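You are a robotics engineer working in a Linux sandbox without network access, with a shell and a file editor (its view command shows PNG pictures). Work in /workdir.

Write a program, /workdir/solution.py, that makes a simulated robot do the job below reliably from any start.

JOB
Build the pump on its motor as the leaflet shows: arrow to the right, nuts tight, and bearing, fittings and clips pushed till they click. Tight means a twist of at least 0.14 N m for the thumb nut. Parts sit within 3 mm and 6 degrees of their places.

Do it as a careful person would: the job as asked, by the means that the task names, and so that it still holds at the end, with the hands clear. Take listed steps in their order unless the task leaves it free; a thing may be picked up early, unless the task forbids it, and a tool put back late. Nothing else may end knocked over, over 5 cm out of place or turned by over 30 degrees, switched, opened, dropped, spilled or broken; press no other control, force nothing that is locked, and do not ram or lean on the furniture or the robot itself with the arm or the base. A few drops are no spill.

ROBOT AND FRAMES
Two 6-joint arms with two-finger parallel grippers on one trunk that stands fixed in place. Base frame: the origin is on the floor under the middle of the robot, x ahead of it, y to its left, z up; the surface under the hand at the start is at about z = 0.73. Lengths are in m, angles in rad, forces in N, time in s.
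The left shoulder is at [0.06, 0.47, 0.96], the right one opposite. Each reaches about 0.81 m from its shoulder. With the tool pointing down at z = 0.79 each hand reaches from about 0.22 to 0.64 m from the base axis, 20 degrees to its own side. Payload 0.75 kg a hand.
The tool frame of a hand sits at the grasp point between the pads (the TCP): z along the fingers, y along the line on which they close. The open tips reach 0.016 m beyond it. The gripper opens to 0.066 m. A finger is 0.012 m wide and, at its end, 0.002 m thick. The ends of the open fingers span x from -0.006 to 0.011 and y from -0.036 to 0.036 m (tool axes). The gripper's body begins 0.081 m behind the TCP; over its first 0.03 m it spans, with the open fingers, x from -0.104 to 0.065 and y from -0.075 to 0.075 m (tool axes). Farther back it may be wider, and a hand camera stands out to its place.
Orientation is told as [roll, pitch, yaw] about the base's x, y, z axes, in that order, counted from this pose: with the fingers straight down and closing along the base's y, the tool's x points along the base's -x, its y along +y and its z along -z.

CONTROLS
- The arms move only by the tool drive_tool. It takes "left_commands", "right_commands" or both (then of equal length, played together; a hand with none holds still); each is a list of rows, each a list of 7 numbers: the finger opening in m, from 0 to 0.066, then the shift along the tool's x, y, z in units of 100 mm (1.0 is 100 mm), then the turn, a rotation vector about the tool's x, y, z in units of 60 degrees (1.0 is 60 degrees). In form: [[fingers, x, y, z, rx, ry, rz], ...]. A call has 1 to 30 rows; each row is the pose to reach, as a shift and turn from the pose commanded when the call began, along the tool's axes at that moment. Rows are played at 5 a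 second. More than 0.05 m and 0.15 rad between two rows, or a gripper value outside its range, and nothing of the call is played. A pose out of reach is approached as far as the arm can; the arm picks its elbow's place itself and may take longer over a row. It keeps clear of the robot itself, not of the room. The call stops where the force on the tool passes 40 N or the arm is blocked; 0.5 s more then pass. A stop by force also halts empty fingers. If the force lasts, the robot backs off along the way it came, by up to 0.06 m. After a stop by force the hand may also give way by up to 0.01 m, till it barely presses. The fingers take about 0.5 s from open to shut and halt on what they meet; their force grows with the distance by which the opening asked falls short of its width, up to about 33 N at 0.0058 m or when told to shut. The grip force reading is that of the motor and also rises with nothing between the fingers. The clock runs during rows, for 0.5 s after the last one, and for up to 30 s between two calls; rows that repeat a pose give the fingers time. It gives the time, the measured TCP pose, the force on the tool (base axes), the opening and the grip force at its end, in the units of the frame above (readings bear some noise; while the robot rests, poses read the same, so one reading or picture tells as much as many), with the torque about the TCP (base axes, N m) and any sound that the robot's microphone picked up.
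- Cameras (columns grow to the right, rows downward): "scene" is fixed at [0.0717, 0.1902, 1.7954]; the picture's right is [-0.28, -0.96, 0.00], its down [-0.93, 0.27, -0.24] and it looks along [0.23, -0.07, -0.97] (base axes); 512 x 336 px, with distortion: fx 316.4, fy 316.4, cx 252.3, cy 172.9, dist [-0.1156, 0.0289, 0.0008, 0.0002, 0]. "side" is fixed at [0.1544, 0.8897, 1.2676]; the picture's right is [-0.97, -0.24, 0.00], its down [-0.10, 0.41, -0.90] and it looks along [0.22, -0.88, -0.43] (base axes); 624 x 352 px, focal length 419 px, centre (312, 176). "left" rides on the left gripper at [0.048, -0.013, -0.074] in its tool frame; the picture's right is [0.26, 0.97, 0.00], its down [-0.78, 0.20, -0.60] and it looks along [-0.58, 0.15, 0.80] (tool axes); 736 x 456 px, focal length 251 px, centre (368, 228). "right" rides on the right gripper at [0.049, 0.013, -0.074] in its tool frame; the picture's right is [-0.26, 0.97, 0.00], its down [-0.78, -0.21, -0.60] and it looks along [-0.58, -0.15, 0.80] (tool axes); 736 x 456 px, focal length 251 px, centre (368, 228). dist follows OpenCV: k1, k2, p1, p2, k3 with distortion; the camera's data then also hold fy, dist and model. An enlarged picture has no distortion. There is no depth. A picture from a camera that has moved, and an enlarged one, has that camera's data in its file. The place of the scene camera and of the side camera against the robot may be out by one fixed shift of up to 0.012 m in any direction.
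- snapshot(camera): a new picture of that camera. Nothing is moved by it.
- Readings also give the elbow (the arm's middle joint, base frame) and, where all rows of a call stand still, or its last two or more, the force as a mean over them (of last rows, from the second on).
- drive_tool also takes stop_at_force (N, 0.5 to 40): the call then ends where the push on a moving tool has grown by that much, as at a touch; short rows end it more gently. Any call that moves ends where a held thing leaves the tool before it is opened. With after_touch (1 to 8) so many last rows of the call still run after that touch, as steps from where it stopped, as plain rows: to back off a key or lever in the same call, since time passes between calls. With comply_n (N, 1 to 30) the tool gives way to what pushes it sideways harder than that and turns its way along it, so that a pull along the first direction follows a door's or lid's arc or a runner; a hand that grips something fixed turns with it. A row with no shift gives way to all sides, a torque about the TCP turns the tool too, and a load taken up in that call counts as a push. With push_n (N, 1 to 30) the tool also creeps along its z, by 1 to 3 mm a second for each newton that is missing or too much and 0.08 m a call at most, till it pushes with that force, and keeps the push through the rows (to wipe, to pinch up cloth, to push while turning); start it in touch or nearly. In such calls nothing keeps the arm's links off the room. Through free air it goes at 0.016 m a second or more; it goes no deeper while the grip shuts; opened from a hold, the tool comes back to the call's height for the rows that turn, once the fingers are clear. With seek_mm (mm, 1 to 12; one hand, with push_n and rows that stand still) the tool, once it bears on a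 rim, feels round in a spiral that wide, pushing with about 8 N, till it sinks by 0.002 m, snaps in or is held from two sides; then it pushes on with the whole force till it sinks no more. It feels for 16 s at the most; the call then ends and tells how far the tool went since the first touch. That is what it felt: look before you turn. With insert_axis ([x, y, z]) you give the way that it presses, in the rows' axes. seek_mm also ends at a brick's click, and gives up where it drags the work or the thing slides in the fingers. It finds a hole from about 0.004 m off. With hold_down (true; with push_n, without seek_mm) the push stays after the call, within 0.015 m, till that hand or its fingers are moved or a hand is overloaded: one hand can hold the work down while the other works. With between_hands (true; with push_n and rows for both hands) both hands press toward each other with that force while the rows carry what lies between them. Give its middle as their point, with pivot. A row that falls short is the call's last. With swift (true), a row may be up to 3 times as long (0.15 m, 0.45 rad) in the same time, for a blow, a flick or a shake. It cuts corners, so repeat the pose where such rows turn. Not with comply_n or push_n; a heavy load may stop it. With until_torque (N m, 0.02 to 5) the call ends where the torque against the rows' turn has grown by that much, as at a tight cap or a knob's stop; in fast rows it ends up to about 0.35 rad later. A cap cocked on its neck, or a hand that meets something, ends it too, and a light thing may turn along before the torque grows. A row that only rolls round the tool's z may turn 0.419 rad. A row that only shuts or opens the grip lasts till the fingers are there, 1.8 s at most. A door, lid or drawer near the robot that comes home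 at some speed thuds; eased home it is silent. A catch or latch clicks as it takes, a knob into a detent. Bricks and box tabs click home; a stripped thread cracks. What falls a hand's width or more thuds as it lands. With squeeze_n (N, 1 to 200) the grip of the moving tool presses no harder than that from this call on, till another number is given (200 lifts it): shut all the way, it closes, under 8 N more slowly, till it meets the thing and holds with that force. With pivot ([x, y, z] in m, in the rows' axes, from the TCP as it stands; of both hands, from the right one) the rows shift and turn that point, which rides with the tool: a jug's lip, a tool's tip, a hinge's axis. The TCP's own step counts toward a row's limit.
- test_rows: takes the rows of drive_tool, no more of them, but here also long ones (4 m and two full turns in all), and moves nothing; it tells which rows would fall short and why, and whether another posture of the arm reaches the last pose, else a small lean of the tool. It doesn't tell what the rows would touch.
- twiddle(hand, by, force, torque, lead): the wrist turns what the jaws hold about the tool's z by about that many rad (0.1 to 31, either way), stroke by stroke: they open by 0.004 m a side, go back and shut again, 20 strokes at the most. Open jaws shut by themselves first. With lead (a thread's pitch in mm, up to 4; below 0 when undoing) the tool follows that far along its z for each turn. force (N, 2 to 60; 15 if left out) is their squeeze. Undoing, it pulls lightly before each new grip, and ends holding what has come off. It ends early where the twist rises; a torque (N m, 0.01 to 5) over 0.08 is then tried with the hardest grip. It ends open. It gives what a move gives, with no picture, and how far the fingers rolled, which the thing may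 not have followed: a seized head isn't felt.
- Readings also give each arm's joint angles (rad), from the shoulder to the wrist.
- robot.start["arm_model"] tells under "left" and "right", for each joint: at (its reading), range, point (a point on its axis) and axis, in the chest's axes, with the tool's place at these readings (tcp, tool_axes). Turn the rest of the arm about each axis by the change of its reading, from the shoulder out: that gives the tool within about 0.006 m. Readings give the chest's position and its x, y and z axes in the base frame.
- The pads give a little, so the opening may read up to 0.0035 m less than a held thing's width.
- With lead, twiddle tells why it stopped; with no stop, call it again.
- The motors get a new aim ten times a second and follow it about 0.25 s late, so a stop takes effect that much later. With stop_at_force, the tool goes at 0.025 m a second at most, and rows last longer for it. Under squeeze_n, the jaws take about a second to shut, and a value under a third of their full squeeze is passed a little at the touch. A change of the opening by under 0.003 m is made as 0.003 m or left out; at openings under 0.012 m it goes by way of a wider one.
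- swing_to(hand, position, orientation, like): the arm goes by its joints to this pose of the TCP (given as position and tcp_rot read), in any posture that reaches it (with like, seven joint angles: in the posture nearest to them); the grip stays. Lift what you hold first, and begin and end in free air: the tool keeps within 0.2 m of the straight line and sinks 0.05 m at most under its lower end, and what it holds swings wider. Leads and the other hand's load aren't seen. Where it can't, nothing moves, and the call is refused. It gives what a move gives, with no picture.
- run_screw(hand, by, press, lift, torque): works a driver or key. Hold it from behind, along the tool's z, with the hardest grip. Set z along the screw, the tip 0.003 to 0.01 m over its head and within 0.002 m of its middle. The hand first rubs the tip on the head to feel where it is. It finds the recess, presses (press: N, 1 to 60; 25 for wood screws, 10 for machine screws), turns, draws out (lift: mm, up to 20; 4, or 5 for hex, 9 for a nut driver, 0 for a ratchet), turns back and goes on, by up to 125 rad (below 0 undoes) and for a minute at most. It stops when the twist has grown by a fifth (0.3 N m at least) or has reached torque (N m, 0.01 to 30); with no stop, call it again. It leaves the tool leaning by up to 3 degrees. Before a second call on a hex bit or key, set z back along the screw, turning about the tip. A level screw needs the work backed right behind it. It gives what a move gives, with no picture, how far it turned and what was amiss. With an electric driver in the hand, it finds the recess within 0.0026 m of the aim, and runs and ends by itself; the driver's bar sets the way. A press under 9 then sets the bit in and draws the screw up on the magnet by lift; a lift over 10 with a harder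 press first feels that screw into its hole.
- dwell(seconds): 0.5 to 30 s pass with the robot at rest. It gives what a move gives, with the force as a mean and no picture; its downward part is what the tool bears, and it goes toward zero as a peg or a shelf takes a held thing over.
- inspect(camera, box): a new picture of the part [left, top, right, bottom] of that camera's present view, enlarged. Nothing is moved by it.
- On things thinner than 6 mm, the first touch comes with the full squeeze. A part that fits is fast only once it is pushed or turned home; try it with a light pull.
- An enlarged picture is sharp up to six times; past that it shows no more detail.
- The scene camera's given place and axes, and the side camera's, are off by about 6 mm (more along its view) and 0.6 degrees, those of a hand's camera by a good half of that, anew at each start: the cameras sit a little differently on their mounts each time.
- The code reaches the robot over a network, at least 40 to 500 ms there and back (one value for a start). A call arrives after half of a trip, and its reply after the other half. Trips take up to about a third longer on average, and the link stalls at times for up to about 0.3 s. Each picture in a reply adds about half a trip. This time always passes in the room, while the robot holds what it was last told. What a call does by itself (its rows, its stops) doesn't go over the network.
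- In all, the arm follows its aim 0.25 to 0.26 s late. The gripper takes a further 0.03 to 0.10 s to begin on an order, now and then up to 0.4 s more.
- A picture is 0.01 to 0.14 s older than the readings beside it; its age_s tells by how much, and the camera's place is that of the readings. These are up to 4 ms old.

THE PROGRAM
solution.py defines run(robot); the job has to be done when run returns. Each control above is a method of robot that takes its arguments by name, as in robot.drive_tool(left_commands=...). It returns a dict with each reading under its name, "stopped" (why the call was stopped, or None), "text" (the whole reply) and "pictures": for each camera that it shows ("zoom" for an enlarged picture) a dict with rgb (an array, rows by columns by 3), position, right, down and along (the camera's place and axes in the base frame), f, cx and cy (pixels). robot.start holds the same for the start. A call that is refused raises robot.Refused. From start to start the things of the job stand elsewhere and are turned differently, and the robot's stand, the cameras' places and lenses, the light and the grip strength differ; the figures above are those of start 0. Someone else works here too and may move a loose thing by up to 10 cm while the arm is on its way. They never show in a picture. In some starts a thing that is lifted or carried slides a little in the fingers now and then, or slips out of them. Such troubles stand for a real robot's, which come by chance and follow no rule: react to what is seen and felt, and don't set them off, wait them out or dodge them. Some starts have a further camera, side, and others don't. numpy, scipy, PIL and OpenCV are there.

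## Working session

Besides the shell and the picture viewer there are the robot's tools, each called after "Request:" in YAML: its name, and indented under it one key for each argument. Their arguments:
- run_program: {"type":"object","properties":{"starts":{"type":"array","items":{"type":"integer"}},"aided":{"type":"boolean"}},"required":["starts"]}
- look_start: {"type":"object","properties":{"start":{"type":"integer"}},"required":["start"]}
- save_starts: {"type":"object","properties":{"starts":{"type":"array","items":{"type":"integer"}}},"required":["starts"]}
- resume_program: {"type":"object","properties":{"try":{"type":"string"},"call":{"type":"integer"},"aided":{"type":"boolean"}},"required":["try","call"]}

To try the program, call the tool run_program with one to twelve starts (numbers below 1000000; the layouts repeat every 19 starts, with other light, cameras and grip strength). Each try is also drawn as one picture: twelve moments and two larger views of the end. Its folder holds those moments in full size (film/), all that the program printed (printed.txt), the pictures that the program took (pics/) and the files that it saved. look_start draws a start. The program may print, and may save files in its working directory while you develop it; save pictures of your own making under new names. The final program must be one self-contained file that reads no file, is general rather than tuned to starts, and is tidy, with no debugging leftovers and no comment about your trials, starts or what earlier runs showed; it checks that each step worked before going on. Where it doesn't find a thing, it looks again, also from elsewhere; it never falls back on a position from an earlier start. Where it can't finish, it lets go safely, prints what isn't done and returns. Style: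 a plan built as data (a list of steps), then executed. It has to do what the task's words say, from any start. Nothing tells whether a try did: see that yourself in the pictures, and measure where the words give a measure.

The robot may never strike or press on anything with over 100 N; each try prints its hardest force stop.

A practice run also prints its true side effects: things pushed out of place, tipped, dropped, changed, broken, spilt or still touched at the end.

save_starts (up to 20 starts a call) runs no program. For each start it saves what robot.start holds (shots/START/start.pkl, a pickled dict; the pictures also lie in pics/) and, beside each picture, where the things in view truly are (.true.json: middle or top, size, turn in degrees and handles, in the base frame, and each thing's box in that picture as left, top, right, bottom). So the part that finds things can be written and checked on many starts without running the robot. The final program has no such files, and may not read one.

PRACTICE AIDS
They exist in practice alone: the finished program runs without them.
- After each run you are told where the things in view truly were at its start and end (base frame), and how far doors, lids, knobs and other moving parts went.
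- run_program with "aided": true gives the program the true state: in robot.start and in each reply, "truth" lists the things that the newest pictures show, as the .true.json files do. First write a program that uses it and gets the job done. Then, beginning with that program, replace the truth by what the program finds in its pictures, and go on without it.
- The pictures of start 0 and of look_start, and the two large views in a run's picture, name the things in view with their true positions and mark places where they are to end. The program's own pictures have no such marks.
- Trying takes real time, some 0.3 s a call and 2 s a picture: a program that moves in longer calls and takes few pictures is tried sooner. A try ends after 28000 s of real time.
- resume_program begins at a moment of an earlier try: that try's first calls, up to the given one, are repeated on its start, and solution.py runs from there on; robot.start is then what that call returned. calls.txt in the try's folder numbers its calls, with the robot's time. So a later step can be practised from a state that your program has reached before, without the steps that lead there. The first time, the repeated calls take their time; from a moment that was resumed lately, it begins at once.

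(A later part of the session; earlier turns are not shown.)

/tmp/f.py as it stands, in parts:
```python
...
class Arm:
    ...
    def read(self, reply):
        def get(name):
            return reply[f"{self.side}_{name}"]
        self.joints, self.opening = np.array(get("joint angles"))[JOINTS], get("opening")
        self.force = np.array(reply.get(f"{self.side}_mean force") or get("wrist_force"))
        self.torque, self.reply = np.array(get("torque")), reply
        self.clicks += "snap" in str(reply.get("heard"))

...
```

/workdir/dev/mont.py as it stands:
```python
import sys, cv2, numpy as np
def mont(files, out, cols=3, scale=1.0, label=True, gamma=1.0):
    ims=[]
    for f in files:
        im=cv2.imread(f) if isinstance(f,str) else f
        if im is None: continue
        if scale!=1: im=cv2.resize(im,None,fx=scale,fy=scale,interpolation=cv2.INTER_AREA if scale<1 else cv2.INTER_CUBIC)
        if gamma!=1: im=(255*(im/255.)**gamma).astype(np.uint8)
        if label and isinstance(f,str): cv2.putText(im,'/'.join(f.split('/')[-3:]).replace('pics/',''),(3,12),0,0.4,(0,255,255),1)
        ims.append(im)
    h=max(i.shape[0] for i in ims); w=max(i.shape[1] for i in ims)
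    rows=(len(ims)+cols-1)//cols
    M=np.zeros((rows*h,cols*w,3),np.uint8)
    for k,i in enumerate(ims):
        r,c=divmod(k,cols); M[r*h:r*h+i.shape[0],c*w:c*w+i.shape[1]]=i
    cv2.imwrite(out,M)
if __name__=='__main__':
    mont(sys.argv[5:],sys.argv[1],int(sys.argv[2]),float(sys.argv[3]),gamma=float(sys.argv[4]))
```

Request:
run_program:
  starts: [19,20,21,22,23,24,25,27,30,32,33,36]
  aided: true

```text
start 19: the program ran to its end; ended at 3275 s after 1673 calls; force stops 0; side effects: none; picture: runs/051_start19/film.png
truly, at the start (base frame, m): bearing housing middle [0.259, 0.318, 0.741], turned -129.0 degrees; pump diaphragm middle [0.614, 0.382, 0.735], turned 68.0 degrees; valve plate middle [0.376, 0.145, 0.736], turned -18.0 degrees; valve cartridge middle [0.248, 0.166, 0.739], turned -177.0 degrees; valve cartridge middle [0.295, 0.192, 0.739], turned 119.0 degrees; valve cartridge middle [0.541, 0.153, 0.739], turned 93.0 degrees; valve cartridge middle [0.386, -0.007, 0.736], turned -105.0 degrees; pump cover middle [0.27, -0.081, 0.745], turned -123.0 degrees; drive bearing middle [0.349, -0.015, 0.737], turned 174.0 degrees; thumb nut middle [0.363, -0.102, 0.737], turned 104.0 degrees; thumb nut middle [0.344, -0.186, 0.737], turned 27.0 degrees; thumb nut middle [0.477, -0.168, 0.737], turned -171.0 degrees; thumb nut middle [0.41, -0.11, 0.737], turned 145.0 degrees; port fitting middle [0.505, 0.257, 0.742], turned 76.0 degrees; port clip middle [0.561, -0.21, 0.737], turned 168.0 degrees; port fitting middle [0.311, -0.244, 0.742], turned 54.0 degrees
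truly, at the end (base frame, m): bearing housing middle [0.461, -0.001, 0.833], turned -90.0 degrees; pump diaphragm middle [0.461, -0.001, 0.842], turned 0.0 degrees; valve plate middle [0.461, -0.001, 0.854], turned 0.0 degrees; valve cartridge middle [0.461, -0.017, 0.861], turned -74.0 degrees; valve cartridge middle [0.461, 0.016, 0.861], turned -96.0 degrees; valve cartridge middle [0.477, -0.001, 0.862], turned -15.0 degrees; valve cartridge middle [0.445, -0.001, 0.861], turned -12.0 degrees; pump cover middle [0.46, 0.0, 0.875], turned -91.0 degrees; drive bearing middle [0.46, 0.0, 0.829], turned -115.0 degrees; thumb nut middle [0.482, 0.022, 0.897], turned 178.0 degrees; thumb nut middle [0.482, -0.022, 0.897], turned -31.0 degrees; thumb nut middle [0.438, -0.022, 0.897], turned -104.0 degrees; thumb nut middle [0.438, 0.022, 0.897], turned 151.0 degrees; port fitting middle [0.461, 0.058, 0.874], turned 6.0 degrees; port clip middle [0.461, 0.04, 0.882], turned 91.0 degrees; port fitting middle [0.46, -0.057, 0.874], turned -1.0 degrees

start 20: the program ran to its end; ended at 480 s after 358 calls; force stops 0; side effects: none; picture: runs/051_start20/film.png
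truly, at the start (base frame, m): bearing housing middle [0.434, 0.031, 0.741], turned -17.0 degrees; pump diaphragm middle [0.464, 0.152, 0.735], turned -12.0 degrees; valve plate middle [0.564, 0.182, 0.736], turned -2.0 degrees; valve cartridge middle [0.392, 0.136, 0.736], turned 79.0 degrees; valve cartridge middle [0.501, -0.02, 0.739], turned -156.0 degrees; valve cartridge middle [0.532, 0.083, 0.739], turned -114.0 degrees; valve cartridge middle [0.285, -0.061, 0.739], turned -119.0 degrees; pump cover middle [0.296, 0.026, 0.745], turned 119.0 degrees; drive bearing middle [0.194, 0.088, 0.737], turned -93.0 degrees; thumb nut middle [0.388, -0.226, 0.737], turned -54.0 degrees; thumb nut middle [0.53, -0.204, 0.737], turned -176.0 degrees; thumb nut middle [0.479, -0.282, 0.737], turned -39.0 degrees; port fitting middle [0.465, 0.268, 0.742], turned 57.0 degrees; port clip middle [0.562, -0.321, 0.737], turned 16.0 degrees; port fitting middle [0.32, -0.326, 0.742], turned 79.0 degrees; port clip middle [0.414, -0.462, 0.737], turned 134.0 degrees
truly, at the end (base frame, m): bearing housing middle [0.434, 0.031, 0.741], turned -17.0 degrees; pump diaphragm middle [0.464, 0.152, 0.735], turned -12.0 degrees; valve plate middle [0.564, 0.182, 0.736], turned -2.0 degrees; valve cartridge middle [0.392, 0.136, 0.736], turned 79.0 degrees; valve cartridge middle [0.501, -0.02, 0.739], turned -156.0 degrees; valve cartridge middle [0.532, 0.083, 0.739], turned -114.0 degrees; valve cartridge middle [0.285, -0.061, 0.739], turned -119.0 degrees; pump cover middle [0.296, 0.026, 0.745], turned 119.0 degrees; drive bearing middle [0.194, 0.088, 0.737], turned -93.0 degrees; thumb nut middle [0.388, -0.226, 0.737], turned -54.0 degrees; thumb nut middle [0.23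, -0.19, 0.737], turned 71.0 degrees; thumb nut middle [0.53, -0.204, 0.737], turned -176.0 degrees; thumb nut middle [0.479, -0.282, 0.737], turned -39.0 degrees; port fitting middle [0.465, 0.268, 0.742], turned 57.0 degrees; port clip middle [0.562, -0.321, 0.737], turned 16.0 degrees; port fitting middle [0.32, -0.326, 0.742], turned 79.0 degrees

start 21: the program ran to its end; ended at 2531 s after 1228 calls; force stops 0; side effects: none; picture: runs/051_start21/film.png
truly, at the start (base frame, m): bearing housing middle [0.539, 0.272, 0.741], turned 15.0 degrees; pump diaphragm middle [0.596, 0.185, 0.735], turned -14.0 degrees; valve plate middle [0.334, 0.124, 0.736], turned 28.0 degrees; valve cartridge middle [0.302, 0.295, 0.739], turned -126.0 degrees; valve cartridge middle [0.383, 0.25, 0.739], turned 74.0 degrees; valve cartridge middle [0.637, 0.387, 0.739], turned 116.0 degrees; valve cartridge middle [0.612, 0.266, 0.739], turned -159.0 degrees; pump cover middle [0.449, -0.28, 0.745], turned 4.0 degrees; drive bearing middle [0.452, 0.323, 0.737], turned 17.0 degrees; thumb nut middle [0.336, 0.019, 0.737], turned 69.0 degrees; thumb nut middle [0.284, 0.038, 0.737], turned 15.0 degrees; thumb nut middle [0.503, -0.036, 0.737], turned 71.0 degrees; thumb nut middle [0.398, -0.041, 0.737], turned 16.0 degrees; port fitting middle [0.409, 0.529, 0.742], turned 108.0 degrees; port clip middle [0.569, -0.013, 0.737], turned -76.0 degrees; port fitting middle [0.335, -0.13, 0.742], turned 72.0 degrees
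truly, at the end (base frame, m): bearing housing middle [0.461, 0.149, 0.833], turned 0.0 degrees; pump diaphragm middle [0.46, 0.15, 0.842], turned 0.0 degrees; valve plate middle [0.459, 0.151, 0.854], turned 90.0 degrees; valve cartridge middle [0.443, 0.151, 0.862], turned -62.0 degrees; valve cartridge middle [0.459, 0.136, 0.861], turned 79.0 degrees; valve cartridge middle [0.476, 0.152, 0.861], turned 16.0 degrees; valve cartridge middle [0.459, 0.167, 0.861], turned -161.0 degrees; pump cover middle [0.459, 0.151, 0.875], turned -90.0 degrees; drive bearing middle [0.46, 0.15, 0.829], turned 31.0 degrees; thumb nut middle [0.438, 0.128, 0.897], turned -94.0 degrees; thumb nut middle [0.438, 0.172, 0.897], turned -122.0 degrees; thumb nut middle [0.482, 0.128, 0.897], turned 174.0 degrees; thumb nut middle [0.482, 0.172, 0.897], turned 170.0 degrees; port fitting middle [0.459, 0.094, 0.874], turned 0.0 degrees; port clip middle [0.46, 0.191, 0.882], turned 90.0 degrees; port fitting middle [0.46, 0.208, 0.874], turned 0.0 degrees

start 22: the program ran to its end; ended at 2732 s after 1363 calls; force stops 0; side effects: none; picture: runs/051_start22/film.png
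truly, at the start (base frame, m): bearing housing middle [0.276, 0.059, 0.741], turned -29.0 degrees; pump diaphragm middle [0.246, 0.406, 0.735], turned 89.0 degrees; valve plate middle [0.252, 0.193, 0.736], turned 110.0 degrees; valve cartridge middle [0.328, 0.303, 0.736], turned -1.0 degrees; valve cartridge middle [0.575, 0.226, 0.739], turned 130.0 degrees; valve cartridge middle [0.454, 0.161, 0.739], turned -148.0 degrees; valve cartridge middle [0.579, 0.324, 0.739], turned 105.0 degrees; pump cover middle [0.401, -0.389, 0.745], turned 2.0 degrees; drive bearing middle [0.365, 0.119, 0.737], turned -46.0 degrees; thumb nut middle [0.274, -0.086, 0.737], turned 96.0 degrees; thumb nut middle [0.281, -0.135, 0.737], turned -159.0 degrees; thumb nut middle [0.439, -0.119, 0.737], turned 174.0 degrees; thumb nut middle [0.491, -0.264, 0.737], turned -3.0 degrees; port fitting middle [0.315, 0.363, 0.742], turned 71.0 degrees; port clip middle [0.499, -0.183, 0.737], turned -5.0 degrees; port fitting middle [0.37, -0.232, 0.742], turned 82.0 degrees
truly, at the end (base frame, m): bearing housing middle [0.411, -0.001, 0.833], turned 0.0 degrees; pump diaphragm middle [0.41, 0.0, 0.842], turned 180.0 degrees; valve plate middle [0.409, 0.0, 0.854], turned 180.0 degrees; pump cover middle [0.409, 0.0, 0.875], turned -90.0 degrees; drive bearing middle [0.41, 0.0, 0.829], turned 0.0 degrees; thumb nut middle [0.432, 0.022, 0.897], turned -179.0 degrees; thumb nut middle [0.388, -0.022, 0.897], turned -62.0 degrees; thumb nut middle [0.388, 0.022, 0.897], turned -111.0 degrees; thumb nut middle [0.432, -0.022, 0.897], turned 51.0 degrees; port fitting middle [0.409, 0.057, 0.874], turned -180.0 degrees; port clip middle [0.409, 0.04, 0.882], turned 91.0 degrees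; port fitting middle [0.41, -0.057, 0.874], turned 0.0 degrees; port clip middle [0.41, -0.04, 0.882], turned -89.0 degrees; pump parts board middle [0.368, 0.23, 0.737], turned -90.0 degrees

start 23: the program crashed; ended at 2631 s after 1643 calls; force stops 4, the hardest at 63 N; side effects: quad barb left is still touched; picture: runs/051_start23/film.png
truly, at the start (base frame, m): bearing housing middle [0.342, -0.119, 0.741], turned 2.0 degrees; pump diaphragm middle [0.64, 0.094, 0.735], turned 116.0 degrees; valve plate middle [0.312, 0.301, 0.736], turned -9.0 degrees; valve cartridge middle [0.329, 0.112, 0.739], turned 136.0 degrees; valve cartridge middle [0.441, 0.159, 0.739], turned -33.0 degrees; valve cartridge middle [0.429, 0.127, 0.739], turned 125.0 degrees; valve cartridge middle [0.524, 0.309, 0.739], turned -94.0 degrees; pump cover middle [0.354, -0.006, 0.745], turned 90.0 degrees; drive bearing middle [0.419, 0.035, 0.737], turned 3.0 degrees; thumb nut middle [0.555, -0.116, 0.737], turned -78.0 degrees; thumb nut middle [0.473, -0.258, 0.737], turned -101.0 degrees; thumb nut middle [0.468, -0.112, 0.737], turned -173.0 degrees; thumb nut middle [0.6, -0.127, 0.737], turned -61.0 degrees; port fitting middle [0.385, 0.41, 0.742], turned 109.0 degrees; port clip middle [0.534, -0.193, 0.737], turned 86.0 degrees; port fitting middle [0.42, -0.183, 0.742], turned 119.0 degrees
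truly, at the end (base frame, m): bearing housing middle [0.51, -0.001, 0.833], turned -89.0 degrees; pump diaphragm middle [0.511, -0.001, 0.842], turned 179.0 degrees; valve plate middle [0.51, -0.001, 0.854], turned -90.0 degrees; valve cartridge middle [0.526, -0.001, 0.861], turned 143.0 degrees; valve cartridge middle [0.51, 0.015, 0.861], turned -126.0 degrees; valve cartridge middle [0.51, -0.016, 0.861], turned 78.0 degrees; valve cartridge middle [0.494, -0.001, 0.862], turned -40.0 degrees; pump cover middle [0.511, 0.0, 0.875], turned -90.0 degrees; drive bearing middle [0.51, 0.0, 0.829], turned 60.0 degrees; thumb nut middle [0.488, -0.022, 0.897], turned -67.0 degrees; thumb nut middle [0.532, -0.022, 0.897], turned -171.0 degrees; thumb nut middle [0.488, 0.022, 0.897], turned 139.0 degrees; thumb nut middle [0.532, 0.022, 0.897], turned -52.0 degrees; port fitting middle [0.505, -0.067, 0.878], turned 157.0 degrees; port clip middle [0.534, -0.193, 0.737], turned 86.0 degrees; port fitting middle [0.42, -0.183, 0.742], turned 119.0 degrees
Traceback (most recent call last):
  File "solution.py", line 2494, in run
    w=begin(robot); do(w,PLAN,10); w.persist(w.stand_down,patience=3); zoom(w,'end')
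                                   ~~~~~~~~~^^^^^^^^^^^^^^^^^^^^^^^^^
  File "solution.py", line 1930, in persist
    raise Setback(str(last))
<run_path>.Setback: the right arm was stopped on its way

start 24: the program ran to its end; ended at 1085 s after 505 calls; force stops 3, the hardest at 53 N; side effects: none; picture: runs/051_start24/film.png
truly, at the start (base frame, m): bearing housing middle [0.285, 0.38, 0.741], turned -14.0 degrees; pump diaphragm middle [0.314, 0.044, 0.735], turned 166.0 degrees; valve plate middle [0.607, 0.133, 0.736], turned -86.0 degrees; valve cartridge middle [0.468, 0.347, 0.739], turned 52.0 degrees; valve cartridge middle [0.497, 0.143, 0.739], turned -22.0 degrees; valve cartridge middle [0.343, 0.212, 0.739], turned -1.0 degrees; valve cartridge middle [0.428, 0.421, 0.739], turned 10.0 degrees; pump cover middle [0.561, 0.048, 0.745], turned -13.0 degrees; drive bearing middle [0.289, 0.119, 0.737], turned 114.0 degrees; thumb nut middle [0.287, -0.124, 0.737], turned -166.0 degrees; thumb nut middle [0.292, -0.32, 0.737], turned 64.0 degrees; thumb nut middle [0.339, -0.136, 0.737], turned -6.0 degrees; thumb nut middle [0.294, -0.171, 0.737], turned 174.0 degrees; port fitting middle [0.415, 0.349, 0.742], turned 95.0 degrees; port clip middle [0.389, -0.25, 0.737], turned -134.0 degrees; port fitting middle [0.39, -0.323, 0.742], turned 70.0 degrees
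truly, at the end (base frame, m): bearing housing middle [0.459, -0.05, 0.833], turned 180.0 degrees; pump diaphragm middle [0.459, -0.051, 0.842], turned 180.0 degrees; valve plate middle [0.46, -0.049, 0.854], turned -180.0 degrees; valve cartridge middle [0.459, -0.032, 0.862], turned -78.0 degrees; valve cartridge middle [0.476, -0.049, 0.861], turned 45.0 degrees; valve cartridge middle [0.46, -0.065, 0.861], turned -95.0 degrees; valve cartridge middle [0.374, 0.462, 0.739], turned 8.0 degrees; pump cover middle [0.561, 0.048, 0.745], turned -13.0 degrees; drive bearing middle [0.46, -0.05, 0.829], turned -118.0 degrees; thumb nut middle [0.287, -0.124, 0.737], turned -166.0 degrees; thumb nut middle [0.292, -0.32, 0.737], turned 64.0 degrees; thumb nut middle [0.339, -0.136, 0.737], turned -6.0 degrees; thumb nut middle [0.294, -0.171, 0.737], turned 174.0 degrees; port fitting middle [0.415, 0.349, 0.742], turned 95.0 degrees; port clip middle [0.389, -0.25, 0.737], turned -134.0 degrees; port fitting middle [0.39, -0.323, 0.742], turned 70.0 degrees

start 25: the program ran to its end; ended at 2426 s after 1417 calls; force stops 0; side effects: none; picture: runs/051_start25/film.png
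truly, at the start (base frame, m): bearing housing middle [0.336, -0.113, 0.741], turned 159.0 degrees; pump diaphragm middle [0.345, 0.049, 0.735], turned 90.0 degrees; valve plate middle [0.483, 0.112, 0.736], turned -68.0 degrees; valve cartridge middle [0.662, 0.193, 0.739], turned -158.0 degrees; valve cartridge middle [0.609, 0.107, 0.739], turned 55.0 degrees; valve cartridge middle [0.591, -0.036, 0.739], turned 107.0 degrees; valve cartridge middle [0.257, 0.039, 0.739], turned -29.0 degrees; pump cover middle [0.573, -0.305, 0.745], turned -123.0 degrees; drive bearing middle [0.268, 0.162, 0.737], turned 43.0 degrees; thumb nut middle [0.355, -0.246, 0.737], turned 124.0 degrees; thumb nut middle [0.393, -0.192, 0.737], turned 102.0 degrees; thumb nut middle [0.541, -0.207, 0.737], turned -91.0 degrees; thumb nut middle [0.5, -0.241, 0.737], turned -64.0 degrees; port fitting middle [0.378, 0.364, 0.742], turned 94.0 degrees; port clip middle [0.503, -0.296, 0.737], turned -88.0 degrees; port fitting middle [0.338, -0.345, 0.742], turned 82.0 degrees
truly, at the end (base frame, m): bearing housing middle [0.46, -0.05, 0.833], turned -89.0 degrees; pump diaphragm middle [0.46, -0.049, 0.842], turned 90.0 degrees; valve plate middle [0.46, -0.049, 0.854], turned 180.0 degrees; valve cartridge middle [0.444, -0.049, 0.861], turned 25.0 degrees; valve cartridge middle [0.46, -0.066, 0.861], turned 48.0 degrees; valve cartridge middle [0.476, -0.049, 0.861], turned -138.0 degrees; pump cover middle [0.46, -0.051, 0.875], turned -90.0 degrees; drive bearing middle [0.46, -0.05, 0.829], turned 169.0 degrees; thumb nut middle [0.482, -0.072, 0.897], turned 123.0 degrees; thumb nut middle [0.438, -0.028, 0.897], turned 139.0 degrees; thumb nut middle [0.482, -0.028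, 0.897], turned 24.0 degrees; thumb nut middle [0.438, -0.072, 0.897], turned 41.0 degrees; port fitting middle [0.46, 0.007, 0.874], turned -180.0 degrees; port clip middle [0.46, -0.01, 0.882], turned -92.0 degrees; port fitting middle [0.461, -0.108, 0.874], turned 0.0 degrees; port clip middle [0.461, -0.091, 0.882], turned -90.0 degrees

start 27: the program ran to its end; ended at 2951 s after 1265 calls; force stops 0; side effects: none; picture: runs/051_start27/film.png
truly, at the start (base frame, m): bearing housing middle [0.502, 0.211, 0.741], turned -85.0 degrees; pump diaphragm middle [0.601, 0.399, 0.735], turned 150.0 degrees; valve plate middle [0.463, 0.605, 0.736], turned -119.0 degrees; valve cartridge middle [0.229, 0.205, 0.739], turned -25.0 degrees; valve cartridge middle [0.324, 0.195, 0.739], turned -153.0 degrees; valve cartridge middle [0.226, 0.069, 0.739], turned -95.0 degrees; valve cartridge middle [0.383, 0.206, 0.739], turned 11.0 degrees; pump cover middle [0.518, -0.034, 0.745], turned 111.0 degrees; drive bearing middle [0.292, 0.145, 0.737], turned -131.0 degrees; thumb nut middle [0.245, -0.001, 0.737], turned -39.0 degrees; thumb nut middle [0.32, 0.02, 0.737], turned 64.0 degrees; thumb nut middle [0.505, 0.035, 0.737], turned 164.0 degrees; thumb nut middle [0.438, -0.012, 0.737], turned 136.0 degrees; port fitting middle [0.434, 0.5, 0.742], turned 73.0 degrees; port clip middle [0.345, -0.115, 0.737], turned 164.0 degrees; port fitting middle [0.404, -0.213, 0.742], turned 53.0 degrees
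truly, at the end (base frame, m): bearing housing middle [0.411, 0.1, 0.833], turned -180.0 degrees; pump diaphragm middle [0.41, 0.1, 0.842], turned 90.0 degrees; valve plate middle [0.411, 0.1, 0.854], turned 90.0 degrees; valve cartridge middle [0.395, 0.1, 0.862], turned 48.0 degrees; valve cartridge middle [0.411, 0.084, 0.861], turned -23.0 degrees; valve cartridge middle [0.411, 0.116, 0.861], turned 50.0 degrees; valve cartridge middle [0.427, 0.1, 0.861], turned -64.0 degrees; pump cover middle [0.411, 0.099, 0.875], turned -90.0 degrees; drive bearing middle [0.41, 0.1, 0.829], turned -178.0 degrees; thumb nut middle [0.388, 0.078, 0.897], turned -140.0 degrees; thumb nut middle [0.432, 0.122, 0.897], turned -138.0 degrees; thumb nut middle [0.388, 0.122, 0.897], turned 170.0 degrees; thumb nut middle [0.432, 0.078, 0.897], turned 118.0 degrees; port fitting middle [0.411, 0.042, 0.874], turned 0.0 degrees; port clip middle [0.411, 0.059, 0.882], turned 89.0 degrees; port fitting middle [0.411, 0.156, 0.874], turned -180.0 degrees

start 30: the program ran to its end; ended at 2537 s after 1361 calls; force stops 0; side effects: none; picture: runs/051_start30/film.png
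truly, at the start (base frame, m): bearing housing middle [0.502, -0.243, 0.741], turned -98.0 degrees; pump diaphragm middle [0.245, 0.284, 0.735], turned -115.0 degrees; valve plate middle [0.531, 0.155, 0.736], turned -127.0 degrees; valve cartridge middle [0.414, 0.291, 0.739], turned -50.0 degrees; valve cartridge middle [0.244, 0.218, 0.739], turned -176.0 degrees; valve cartridge middle [0.213, -0.066, 0.739], turned 131.0 degrees; valve cartridge middle [0.506, 0.046, 0.739], turned -27.0 degrees; pump cover middle [0.54, -0.055, 0.745], turned -114.0 degrees; drive bearing middle [0.323, 0.014, 0.737], turned 126.0 degrees; thumb nut middle [0.321, -0.216, 0.737], turned -83.0 degrees; thumb nut middle [0.351, -0.258, 0.737], turned -178.0 degrees; thumb nut middle [0.322, -0.1, 0.737], turned 110.0 degrees; thumb nut middle [0.502, -0.322, 0.737], turned 14.0 degrees; port fitting middle [0.473, 0.34, 0.742], turned 53.0 degrees; port clip middle [0.409, -0.324, 0.737], turned 87.0 degrees; port fitting middle [0.263, -0.386, 0.742], turned 78.0 degrees
truly, at the end (base frame, m): bearing housing middle [0.41, -0.1, 0.833], turned 0.0 degrees; pump diaphragm middle [0.41, -0.1, 0.842], turned -90.0 degrees; valve plate middle [0.41, -0.1, 0.854], turned 90.0 degrees; valve cartridge middle [0.393, -0.1, 0.861], turned -90.0 degrees; valve cartridge middle [0.426, -0.1, 0.861], turned 67.0 degrees; pump cover middle [0.409, -0.099, 0.875], turned -90.0 degrees; drive bearing middle [0.41, -0.1, 0.829], turned -123.0 degrees; thumb nut middle [0.388, -0.122, 0.897], turned -18.0 degrees; thumb nut middle [0.388, -0.078, 0.897], turned -102.0 degrees; thumb nut middle [0.432, -0.122, 0.897], turned -104.0 degrees; thumb nut middle [0.432, -0.078, 0.897],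 turned 94.0 degrees; port fitting middle [0.409, -0.042, 0.874], turned 180.0 degrees; port clip middle [0.409, -0.059, 0.882], turned -90.0 degrees; port fitting middle [0.409, -0.157, 0.874], turned 0.0 degrees; port clip middle [0.409, -0.14, 0.882], turned 90.0 degrees; pump parts board middle [0.34, 0.17, 0.737], turned -90.0 degrees

start 32: the program ran to its end; ended at 2753 s after 1535 calls; force stops 0; side effects: none; picture: runs/051_start32/film.png
truly, at the start (base frame, m): bearing housing middle [0.632, 0.327, 0.741], turned -45.0 degrees; pump diaphragm middle [0.279, 0.244, 0.735], turned -49.0 degrees; valve plate middle [0.273, 0.027, 0.736], turned -64.0 degrees; valve cartridge middle [0.275, 0.129, 0.739], turned 122.0 degrees; valve cartridge middle [0.512, 0.075, 0.739], turned -25.0 degrees; valve cartridge middle [0.29, 0.336, 0.739], turned 147.0 degrees; valve cartridge middle [0.516, -0.14, 0.739], turned 62.0 degrees; pump cover middle [0.503, -0.305, 0.745], turned 110.0 degrees; drive bearing middle [0.329, -0.082, 0.737], turned -29.0 degrees; thumb nut middle [0.241, -0.104, 0.737], turned 72.0 degrees; thumb nut middle [0.243, -0.166, 0.737], turned -151.0 degrees; thumb nut middle [0.361, -0.139, 0.737], turned -168.0 degrees; thumb nut middle [0.387, -0.224, 0.737], turned -130.0 degrees; port fitting middle [0.469, 0.383, 0.742], turned 104.0 degrees; port clip middle [0.514, -0.189, 0.737], turned 169.0 degrees; port fitting middle [0.31, -0.329, 0.742], turned 125.0 degrees
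truly, at the end (base frame, m): bearing housing middle [0.461, -0.049, 0.833], turned -180.0 degrees; pump diaphragm middle [0.46, -0.049, 0.842], turned 0.0 degrees; valve plate middle [0.461, -0.049, 0.854], turned -180.0 degrees; valve cartridge middle [0.477, -0.049, 0.861], turned 144.0 degrees; valve cartridge middle [0.46, -0.065, 0.861], turned -91.0 degrees; valve cartridge middle [0.445, -0.049, 0.861], turned -158.0 degrees; pump cover middle [0.461, -0.05, 0.875], turned -89.0 degrees; drive bearing middle [0.46, -0.05, 0.829], turned -61.0 degrees; thumb nut middle [0.438, -0.028, 0.897], turned 171.0 degrees; thumb nut middle [0.482, -0.072, 0.897], turned -170.0 degrees; thumb nut middle [0.482, -0.028, 0.897], turned 149.0 degrees; thumb nut middle [0.438, -0.072, 0.897], turned 61.0 degrees; port fitting middle [0.46, 0.007, 0.874], turned -179.0 degrees; port clip middle [0.46, -0.01, 0.882], turned -90.0 degrees; port fitting middle [0.461, -0.108, 0.874], turned 1.0 degrees; port clip middle [0.461, -0.091, 0.882], turned -90.0 degrees

start 33: the program ran to its end; ended at 2556 s after 1448 calls; force stops 0; side effects: none; picture: runs/051_start33/film.png
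truly, at the start (base frame, m): bearing housing middle [0.304, 0.292, 0.741], turned 95.0 degrees; pump diaphragm middle [0.48, 0.481, 0.735], turned 15.0 degrees; valve plate middle [0.243, 0.58, 0.736], turned 82.0 degrees; valve cartridge middle [0.369, 0.295, 0.739], turned -27.0 degrees; valve cartridge middle [0.225, 0.369, 0.739], turned 4.0 degrees; valve cartridge middle [0.32, 0.218, 0.739], turned 101.0 degrees; valve cartridge middle [0.327, 0.141, 0.739], turned -161.0 degrees; pump cover middle [0.557, 0.021, 0.745], turned -175.0 degrees; drive bearing middle [0.232, 0.484, 0.737], turned -19.0 degrees; thumb nut middle [0.273, 0.124, 0.737], turned -36.0 degrees; thumb nut middle [0.245, -0.003, 0.737], turned 169.0 degrees; thumb nut middle [0.391, 0.104, 0.737], turned 130.0 degrees; thumb nut middle [0.442, 0.09, 0.737], turned 34.0 degrees; port fitting middle [0.353, 0.62, 0.742], turned 88.0 degrees; port clip middle [0.445, 0.027, 0.737], turned 93.0 degrees; port fitting middle [0.395, -0.123, 0.742], turned 92.0 degrees
truly, at the end (base frame, m): bearing housing middle [0.41, 0.201, 0.833], turned 0.0 degrees; pump diaphragm middle [0.409, 0.2, 0.842], turned 0.0 degrees; valve plate middle [0.411, 0.199, 0.854], turned -90.0 degrees; valve cartridge middle [0.427, 0.199, 0.861], turned -5.0 degrees; valve cartridge middle [0.394, 0.199, 0.862], turned 77.0 degrees; valve cartridge middle [0.411, 0.184, 0.861], turned 68.0 degrees; valve cartridge middle [0.41, 0.215, 0.861], turned 106.0 degrees; pump cover middle [0.409, 0.2, 0.875], turned -90.0 degrees; drive bearing middle [0.41, 0.2, 0.829], turned -152.0 degrees; thumb nut middle [0.432, 0.178, 0.897], turned 38.0 degrees; thumb nut middle [0.432, 0.222, 0.897], turned 85.0 degrees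; thumb nut middle [0.388, 0.178, 0.897], turned -130.0 degrees; thumb nut middle [0.388, 0.222, 0.897], turned 119.0 degrees; port fitting middle [0.409, 0.143, 0.874], turned 0.0 degrees; port clip middle [0.445, 0.027, 0.737], turned 93.0 degrees; port fitting middle [0.41, 0.258, 0.874], turned 0.0 degrees

start 36: the program ran to its end; ended at 2554 s after 1421 calls; force stops 0; side effects: none; picture: runs/051_start36/film.png
truly, at the start (base frame, m): bearing housing middle [0.581, -0.155, 0.741], turned 170.0 degrees; pump diaphragm middle [0.299, 0.334, 0.735], turned 120.0 degrees; valve plate middle [0.553, 0.077, 0.736], turned 82.0 degrees; valve cartridge middle [0.47, 0.24, 0.739], turned 64.0 degrees; valve cartridge middle [0.394, 0.077, 0.739], turned -9.0 degrees; valve cartridge middle [0.492, 0.086, 0.739], turned 97.0 degrees; valve cartridge middle [0.318, -0.079, 0.739], turned 119.0 degrees; pump cover middle [0.271, -0.382, 0.745], turned 177.0 degrees; drive bearing middle [0.445, 0.08, 0.737], turned -175.0 degrees; thumb nut middle [0.437, -0.212, 0.737], turned 60.0 degrees; thumb nut middle [0.384, -0.225, 0.737], turned 74.0 degrees; thumb nut middle [0.376, -0.133, 0.737], turned 59.0 degrees; thumb nut middle [0.358, -0.069, 0.737], turned -6.0 degrees; port fitting middle [0.519, 0.207, 0.742], turned 69.0 degrees; port clip middle [0.537, -0.242, 0.737], turned -93.0 degrees; port fitting middle [0.297, -0.277, 0.742], turned 128.0 degrees
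truly, at the end (base frame, m): bearing housing middle [0.46, -0.049, 0.833], turned -90.0 degrees; pump diaphragm middle [0.46, -0.051, 0.842], turned 180.0 degrees; valve plate middle [0.461, -0.049, 0.854], turned 0.0 degrees; valve cartridge middle [0.445, -0.049, 0.861], turned -106.0 degrees; valve cartridge middle [0.477, -0.05, 0.861], turned 49.0 degrees; valve cartridge middle [0.461, -0.066, 0.862], turned 27.0 degrees; valve cartridge middle [0.46, -0.034, 0.862], turned 170.0 degrees; pump cover middle [0.46, -0.05, 0.875], turned -89.0 degrees; drive bearing middle [0.46, -0.05, 0.829], turned -89.0 degrees; thumb nut middle [0.438, -0.028, 0.897], turned 110.0 degrees; thumb nut middle [0.482, -0.072, 0.897], turned -151.0 degrees; thumb nut middle [0.438, -0.072, 0.897], turned 118.0 degrees; thumb nut middle [0.482, -0.028, 0.897], turned 90.0 degrees; port fitting middle [0.459, 0.007, 0.874], turned 2.0 degrees; port clip middle [0.461, -0.09, 0.882], turned -89.0 degrees; port fitting middle [0.461, -0.107, 0.874], turned 1.0 degrees
```

```bash
cd /workdir; cat > dev/sum.sh <<'E'
#!/bin/bash
for d in /workdir/runs/$1_*; do echo "== $(basename $d): $(grep -c 'SAVED' $d/out.txt) saved; last: $(grep SAVED $d/out.txt | grep -v setback | tail -1 | cut -d' ' -f4); snaps $(grep -c "'snap'" $d/out.txt)"; awk '/ STEP /{s=$4" "$5" "$6} /SETBACK|FAILED|CRASH|WRONG|MISSING|EXTRA/||(/ROBOT/&&!/snap/){print "  <"s"> " substr($0,1,170)}' $d/out.txt | sed 's/  */ /g'; done
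E
chmod +x dev/sum.sh; dev/sum.sh 051
```

```text
== 051_start19: 27 saved; last: clip_2; snaps 5
 <> [118 222s] EXTRA clip [ 457.03 -251.49 733.95]
 <> [118 222s] EXTRA holder [391.46 271.78 731.52]
 <cover > [522 1128s] SETBACK the cover has been moved
 <cover > [596 1332s] SETBACK the cover stands proud of its seat
 <thumb nut 2> [947 2206s] ROBOT drive_tool stopped in row 4 (right hand): the held thing left the tool; the commanded pose is now the measured one []
 <thumb nut 1> [1341 3163s] ROBOT drive_tool stopped in row 5 (left hand): the held thing left the tool; the commanded pose is now the measured one []
 <thumb nut 2> [1373 3271s] ROBOT drive_tool stopped in row 5 (right hand): the held thing left the tool; the commanded pose is now the measured one []
== 051_start20: 5 saved; last: survey; snaps 0
 <> [110 189s] MISSING drive bearing [0.19 0.09 0.74]
 <> [110 189s] EXTRA holder [331.14 140.02 736.4 ]
 <> [110 189s] EXTRA clip [ 412.61 -476.57 733.78]
 <bearing > [165 288s] SETBACK no bearing can be found
 <bearing > [236 385s] SETBACK no bearing can be found
 <bearing > [294 464s] SETBACK no bearing can be found
 <bearing > [355 543s] SETBACK no bearing can be found
 <bearing > [356 544s] FAILED no bearing can be found
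== 051_start21: 25 saved; last: clip_2; snaps 5
 <> [103 188s] EXTRA clip [ 248.41 -124.92 736.79]
 <> [103 188s] EXTRA holder [396.37 417.88 732.75]
 <diaphragm > [181 331s] ROBOT drive_tool stopped in row 3 (left hand): the held thing left the tool; the commanded pose is now the measured one []
== 051_start22: 25 saved; last: clip_2; snaps 5
 <> [109 194s] EXTRA clip [ 485.33 -316.81 735.09]
 <> [109 194s] EXTRA holder [368.1 235.72 737.85]
== 051_start23: 37 saved; last: thumb_nut_4; snaps 1
 <> [95 150s] EXTRA clip [ 458.64 -358.35 732.85]
 <> [95 150s] EXTRA holder [446.29 274.23 733.91]
 <cartridge 2 > [287 486s] SETBACK the cartridge has been moved
 <cover > [490 855s] SETBACK the fingers don't get round the cover
 <thumb nut 4> [1531 3237s] ROBOT drive_tool stopped in row 5 (right hand): the held thing left the tool; the commanded pose is now the measured one []
 <thumb nut 4> [1533 3249s] ROBOT drive_tool stopped in row 9 (right hand): the force on the tool passed its limit at 48 N (the readings are from after the stop); the commanded pose 
 <thumb nut 4> [1533 3249s] SETBACK the hand was stopped beside the thumb nut 4
 <fitting 1 > [1570 3338s] SETBACK the fingers don't get round the fitting
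 <fitting 1 > [1582 3349s] SETBACK the fitting isn't where it was
 <fitting 1 > [1619 3428s] SETBACK out of reach
 <fitting 1 > [1622 3435s] SETBACK out of reach
 <fitting 1 > [1624 3439s] SETBACK out of reach
 <fitting 1 > [1626 3443s] SETBACK out of reach
 <fitting 1 > [1628 3447s] SETBACK out of reach
 <fitting 1 > [1630 3450s] SETBACK out of reach
 <fitting 1 > [1632 3459s] SETBACK out of reach
 <fitting 1 > [1634 3465s] SETBACK out of reach
 <fitting 1 > [1635 3466s] FAILED out of reach
 <fitting 1 > [1638 3482s] ROBOT drive_tool stopped in row 10 (right hand): the force on the tool passed its limit at 63 N (the readings are from after the stop); the commanded pose
 <fitting 1 > [1638 3482s] SETBACK the right arm was stopped on its way
 <fitting 1 > [1640 3486s] ROBOT drive_tool stopped in row 11 (right hand): the force on the tool passed its limit at 46 N (the readings are from after the stop); the commanded pose
 <fitting 1 > [1640 3486s] SETBACK the right arm was stopped on its way
 <fitting 1 > [1642 3488s] ROBOT drive_tool stopped in row 5 (right hand): the force on the tool passed its limit at 44 N (the readings are from after the stop); the commanded pose 
 <fitting 1 > [1642 3488s] SETBACK the right arm was stopped on its way
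== 051_start24: 21 saved; last: cartridge_3; snaps 1
 <> [104 198s] EXTRA clip [ 508.37 -389.51 735.34]
 <> [104 198s] EXTRA holder [401.44 191.06 738.47]
 <cartridge 3 > [365 691s] SETBACK the cartridge has been moved
 <cartridge 4 > [435 880s] SETBACK the cartridge isn't where it was
 <cartridge 4 > [444 950s] SETBACK the cartridge isn't where it was
 <cartridge 4 > [456 977s] SETBACK the cartridge isn't where it was
 <cartridge 4 > [463 1054s] SETBACK the cartridge isn't where it was
 <cartridge 4 > [471 1120s] SETBACK the cartridge isn't where it was
 <cartridge 4 > [484 1215s] ROBOT drive_tool stopped in row 6 (right hand): the force on the tool passed its limit at 47 N (the readings are from after the stop); the commanded pose i
 <cartridge 4 > [486 1233s] SETBACK the cartridge can't be made out in the fingers
 <cartridge 4 > [488 1239s] SETBACK out of reach
 <cartridge 4 > [489 1241s] SETBACK out of reach
 <cartridge 4 > [490 1243s] SETBACK out of reach
 <cartridge 4 > [491 1244s] SETBACK out of reach
 <cartridge 4 > [492 1246s] FAILED out of reach
 <cartridge 4 > [493 1255s] ROBOT drive_tool stopped in row 5 (right hand): the force on the tool passed its limit at 53 N (the readings are from after the stop); the commanded pose i
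 <cartridge 4 > [493 1255s] SETBACK the right arm was stopped on its way
 <cartridge 4 > [495 1258s] ROBOT drive_tool stopped in row 5 (right hand): the force on the tool passed its limit at 48 N (the readings are from after the stop); the commanded pose i
 <cartridge 4 > [495 1258s] SETBACK the right arm was stopped on its way
== 051_start25: 25 saved; last: clip_2; snaps 5
 <> [101 175s] EXTRA clip [ 458.15 -404.03 733.85]
 <> [101 175s] EXTRA holder [386.76 223.89 739.8 ]
== 051_start27: 25 saved; last: clip_2; snaps 5
 <> [102 187s] EXTRA clip [ 385.88 -107.56 733.84]
 <> [102 187s] EXTRA holder [340.65 373.98 733.66]
== 051_start30: 27 saved; last: clip_2; snaps 5
 <> [101 180s] EXTRA holder [340.71 174.31 735.43]
 <> [101 180s] EXTRA clip [ 429.28 -479.61 732.72]
 <cover > [493 931s] SETBACK the cover has been moved
 <fitting 2 > [1197 2757s] SETBACK the fitting 2 doesn't click
== 051_start32: 28 saved; last: clip_2; snaps 5
 <> [116 213s] EXTRA clip [ 521.46 -414.34 736.03]
 <> [116 213s] EXTRA holder [388.32 219.48 738.39]
 <cover > [537 1026s] SETBACK the cover stands proud of its seat
 <thumb nut 1> [675 1333s] SETBACK the fingers don't find the thumb nut 1
 <thumb nut 4> [1277 2803s] SETBACK the fingers don't find the thumb nut 4
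== 051_start33: 35 saved; last: fitting_1; snaps 2
 <> [102 173s] EXTRA clip [348.47 54.75 734.57]
 <> [102 173s] EXTRA holder [336.1 478.07 733.68]
 <diaphragm > [191 334s] SETBACK the diaphragm isn't where it was
 <cartridge 4 > [430 784s] SETBACK the fingers don't get round the cartridge
 <cartridge 4 > [457 825s] SETBACK the cartridge 4 can't be held over its place
 <fitting 2 > [1163 2715s] ROBOT drive_tool stopped in row 5 (left hand): the arm was blocked (hand on something outside); the commanded pose is now the measured one []
 <fitting 2 > [1166 2723s] SETBACK the fitting 2 doesn't click
 <fitting 2 > [1191 2779s] ROBOT drive_tool stopped in row 5 (left hand): the arm was blocked (hand on something outside); the commanded pose is now the measured one []
 <fitting 2 > [1194 2786s] SETBACK the fitting 2 doesn't click
 <fitting 2 > [1221 2846s] ROBOT drive_tool stopped in row 5 (left hand): the arm was blocked (hand on something outside); the commanded pose is now the measured one []
 <fitting 2 > [1224 2853s] SETBACK the fitting 2 doesn't click
 <fitting 2 > [1250 2923s] ROBOT drive_tool stopped in row 5 (left hand): the arm was blocked (hand on something outside); the commanded pose is now the measured one []
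 <fitting 2 > [1253 2932s] SETBACK the fitting 2 doesn't click
 <fitting 2 > [1281 3013s] ROBOT drive_tool stopped in row 5 (left hand): the arm was blocked (hand on something outside); the commanded pose is now the measured one []
 <fitting 2 > [1284 3021s] SETBACK the fitting 2 doesn't click
 <fitting 2 > [1314 3094s] SETBACK the fitting 2 doesn't click
 <fitting 2 > [1349 3168s] SETBACK the fitting 2 doesn't click
 <fitting 2 > [1379 3234s] SETBACK the fitting 2 doesn't click
 <fitting 2 > [1414 3303s] SETBACK the fitting 2 doesn't click
 <fitting 2 > [1441 3359s] ROBOT drive_tool stopped in row 5 (left hand): the arm was blocked (hand on something outside); the commanded pose is now the measured one []
 <fitting 2 > [1444 3363s] SETBACK the fitting 2 doesn't click
 <fitting 2 > [1445 3363s] FAILED the fitting 2 doesn't click
== 051_start36: 25 saved; last: clip_2; snaps 5
 <> [101 183s] EXTRA clip [ 501.94 -373.11 734.82]
 <> [101 183s] EXTRA holder [395.43 221.2 739.91]
```

```bash
cd /workdir; grep 'patch \[\(1[6-9]\|20\)' -A2 runs/051_start20/out.txt | cut -c1-170 | head -40; ls runs/051_start20/fits/*scan* | head -12; python3 dev/mont.py dev/m.png 2 0.8 1.0 $(ls runs/051_start20/fits/*scan* | head -6)
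```

```text
[106 181s] patch [178.5 471.  738. ] 45 [-0.04  0.09] []
[108 185s] scan 68 [ 4.64  0.23 -0.33]
[110 189s] scan 69 [ 4.54  0.24 -0.34]
--
[163 284s] patch [203.81 463.69 738.  ] 54 [ 0.04 -0.1 ] []
[165 288s] scan 112 [ 4.57  0.23 -0.34]
[165 288s] patch [563.7 207.3 738. ] 114 [-0.08  0.14] []
--
[321 497s] patch [196.69 309.03 738.  ] 1240 [ 0.04 -0.1 ] ['bearing', 'diaphragm', 'thumb nut', 'thumb nut']
[322 499s]      [('bearing', 0.06), ('diaphragm', 0.07), ('thumb nut', 0.09), ('thumb nut', 0.07)]
[322 499s] thumb_nut 242 s=0.09 z=0.2 n=119 [195.76 311.76 730.22]
[322 499s] patch [196.26 333.95 738.  ] 624 [ 0.04 -0.1 ] ['bearing', 'thumb nut', 'thumb nut', 'thumb nut']
[323 500s]      [('bearing', 0.08), ('thumb nut', 0.08), ('thumb nut', 0.24), ('thumb nut', 0.07)]
[323 500s] thumb_nut 243 s=0.26 z=1.2 n=124 [210.82 349.15 741.07]
[323 500s] patch [197.18 280.41 738.  ] 565 [ 0.04 -0.1 ] ['bearing', 'thumb nut', 'thumb nut', 'thumb nut']
[324 501s]      [('bearing', 0.06), ('thumb nut', 0.1), ('thumb nut', 0.24), ('thumb nut', 0.07)]
[324 501s] thumb_nut 244 s=0.25 z=0.7 n=127 [209.06 271.85 739.29]
--
[329 506s] patch [198.32 231.41 738.  ] 60 [ 0.04 -0.1 ] []
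[329 506s] patch [199.5 210.  738. ] 45 [ 0.04 -0.09] []
[331 509s] scan 250 [ 4.45  0.2  -0.34]
[331 509s] patch [ 501.23 -141.46  738.  ] 532 [ 0.17 -0.03] ['bearing', 'cartridge', 'cartridge', 'cartridge']
runs/051_start20/fits/0016_scan.jpg
runs/051_start20/fits/0029_scan.jpg
runs/051_start20/fits/0039_scan.jpg
runs/051_start20/fits/0046_scan.jpg
runs/051_start20/fits/0050_scan.jpg
runs/051_start20/fits/0061_scan.jpg
runs/051_start20/fits/0065_scan.jpg
runs/051_start20/fits/0067_scan.jpg
runs/051_start20/fits/0068_scan.jpg
runs/051_start20/fits/0069_scan.jpg
runs/051_start20/fits/0074_scan.jpg
runs/051_start20/fits/0078_scan.jpg
```

View /workdir/dev/m.png

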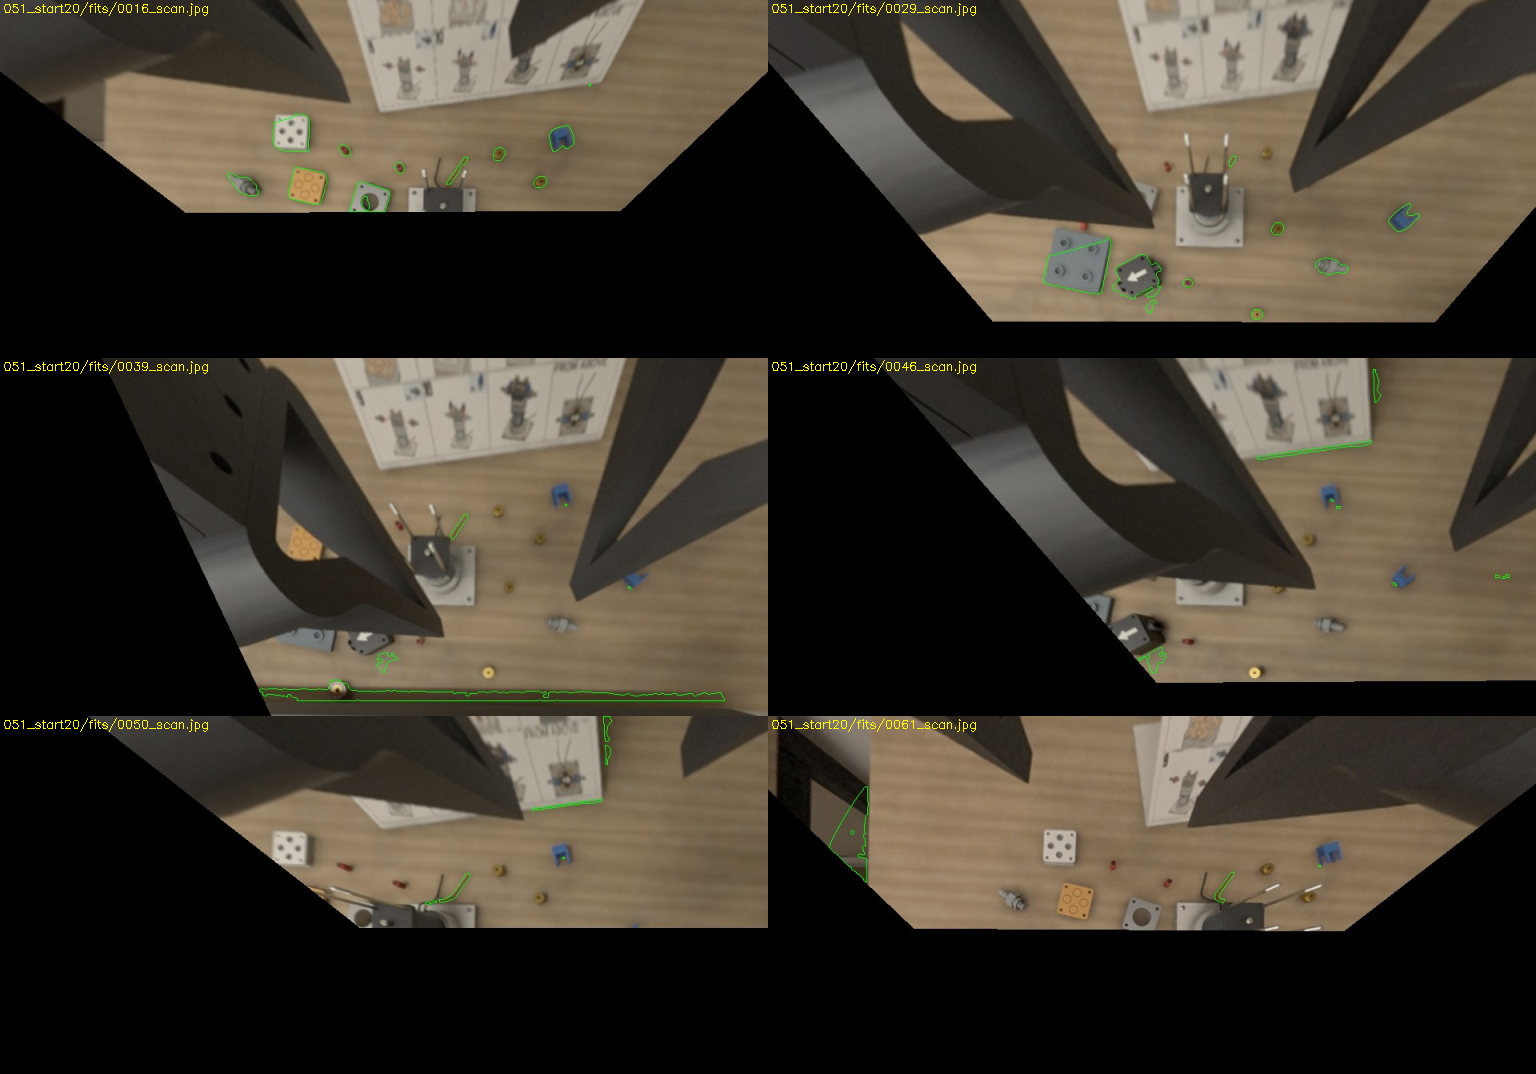

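```bash
cd /workdir; grep -n 'scan 39' runs/051_start20/out.txt; ls runs/051_start20/pics | grep -v zoom | grep png | tr '\n' ' ' | cut -c1-600; python3 - <<'E'
exec(open('/workdir/dev/env.py').read())
fs=[f for f in sorted(glob.glob('/workdir/runs/051_start20/pics/*.json')) if 'zoom' not in f]
best=[]
for f in fs:
    d=json.load(open(f))
    if 'along' in d and d['along'][0]<-0.6 and ('left' in f or 'right' in f): best.append(f)
print(best[:8])
ims=[(255*(cv2.imread(f[:-4]+'png')/255.)**.6).astype(np.uint8) for f in best[:2]]
sc=cv2.resize(cv2.imread('/workdir/runs/051_start20/pics/000_scene.png'),(736,456)); 
sd=glob.glob('/workdir/runs/051_start20/pics/000_side.png'); sd=cv2.resize(cv2.imread(sd[0]),(736,456)) if sd else sc
cv2.imwrite('dev/m.png',np.vstack([np.hstack(ims),np.hstack([sc,sd])]))
E
```

```text
86:[72 117s] scan 39 [ 4.41  0.2  -0.34]
000_left.png 000_right.png 000_scene.png 000_side.png 015_left.png 033_left.png 035_left.png 055_right.png 057_right.png 060_right.png 075_right.png 088_right.png 097_right.png 102_right.png 117_left.png 122_left.png 126_left.png 128_left.png 130_left.png 139_right.png 144_right.png 149_right.png 159_right.png 168_right.png 175_left.png 180_left.png 183_left.png 188_left.png 191_left.png 201_right.png 217_right.png 227_right.png 236_right.png 243_right.png 249_left.png 255_left.png 261_left.png 263_left.png 268_left.png 277_right.png 289_right.png 298_right.png 306_right.png 311_right.png 319_
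[]Traceback (most recent call last):
  File "<stdin>", line 11, in <module>
    return _nx.concatenate(arrs, 1, dtype=dtype, casting=casting)
           ~~~~~~~~~~~~~~~^^^^^^^^^^^^^^^^^^^^^^^^^^^^^^^^^^^^^^^
ValueError: need at least one array to concatenate
```

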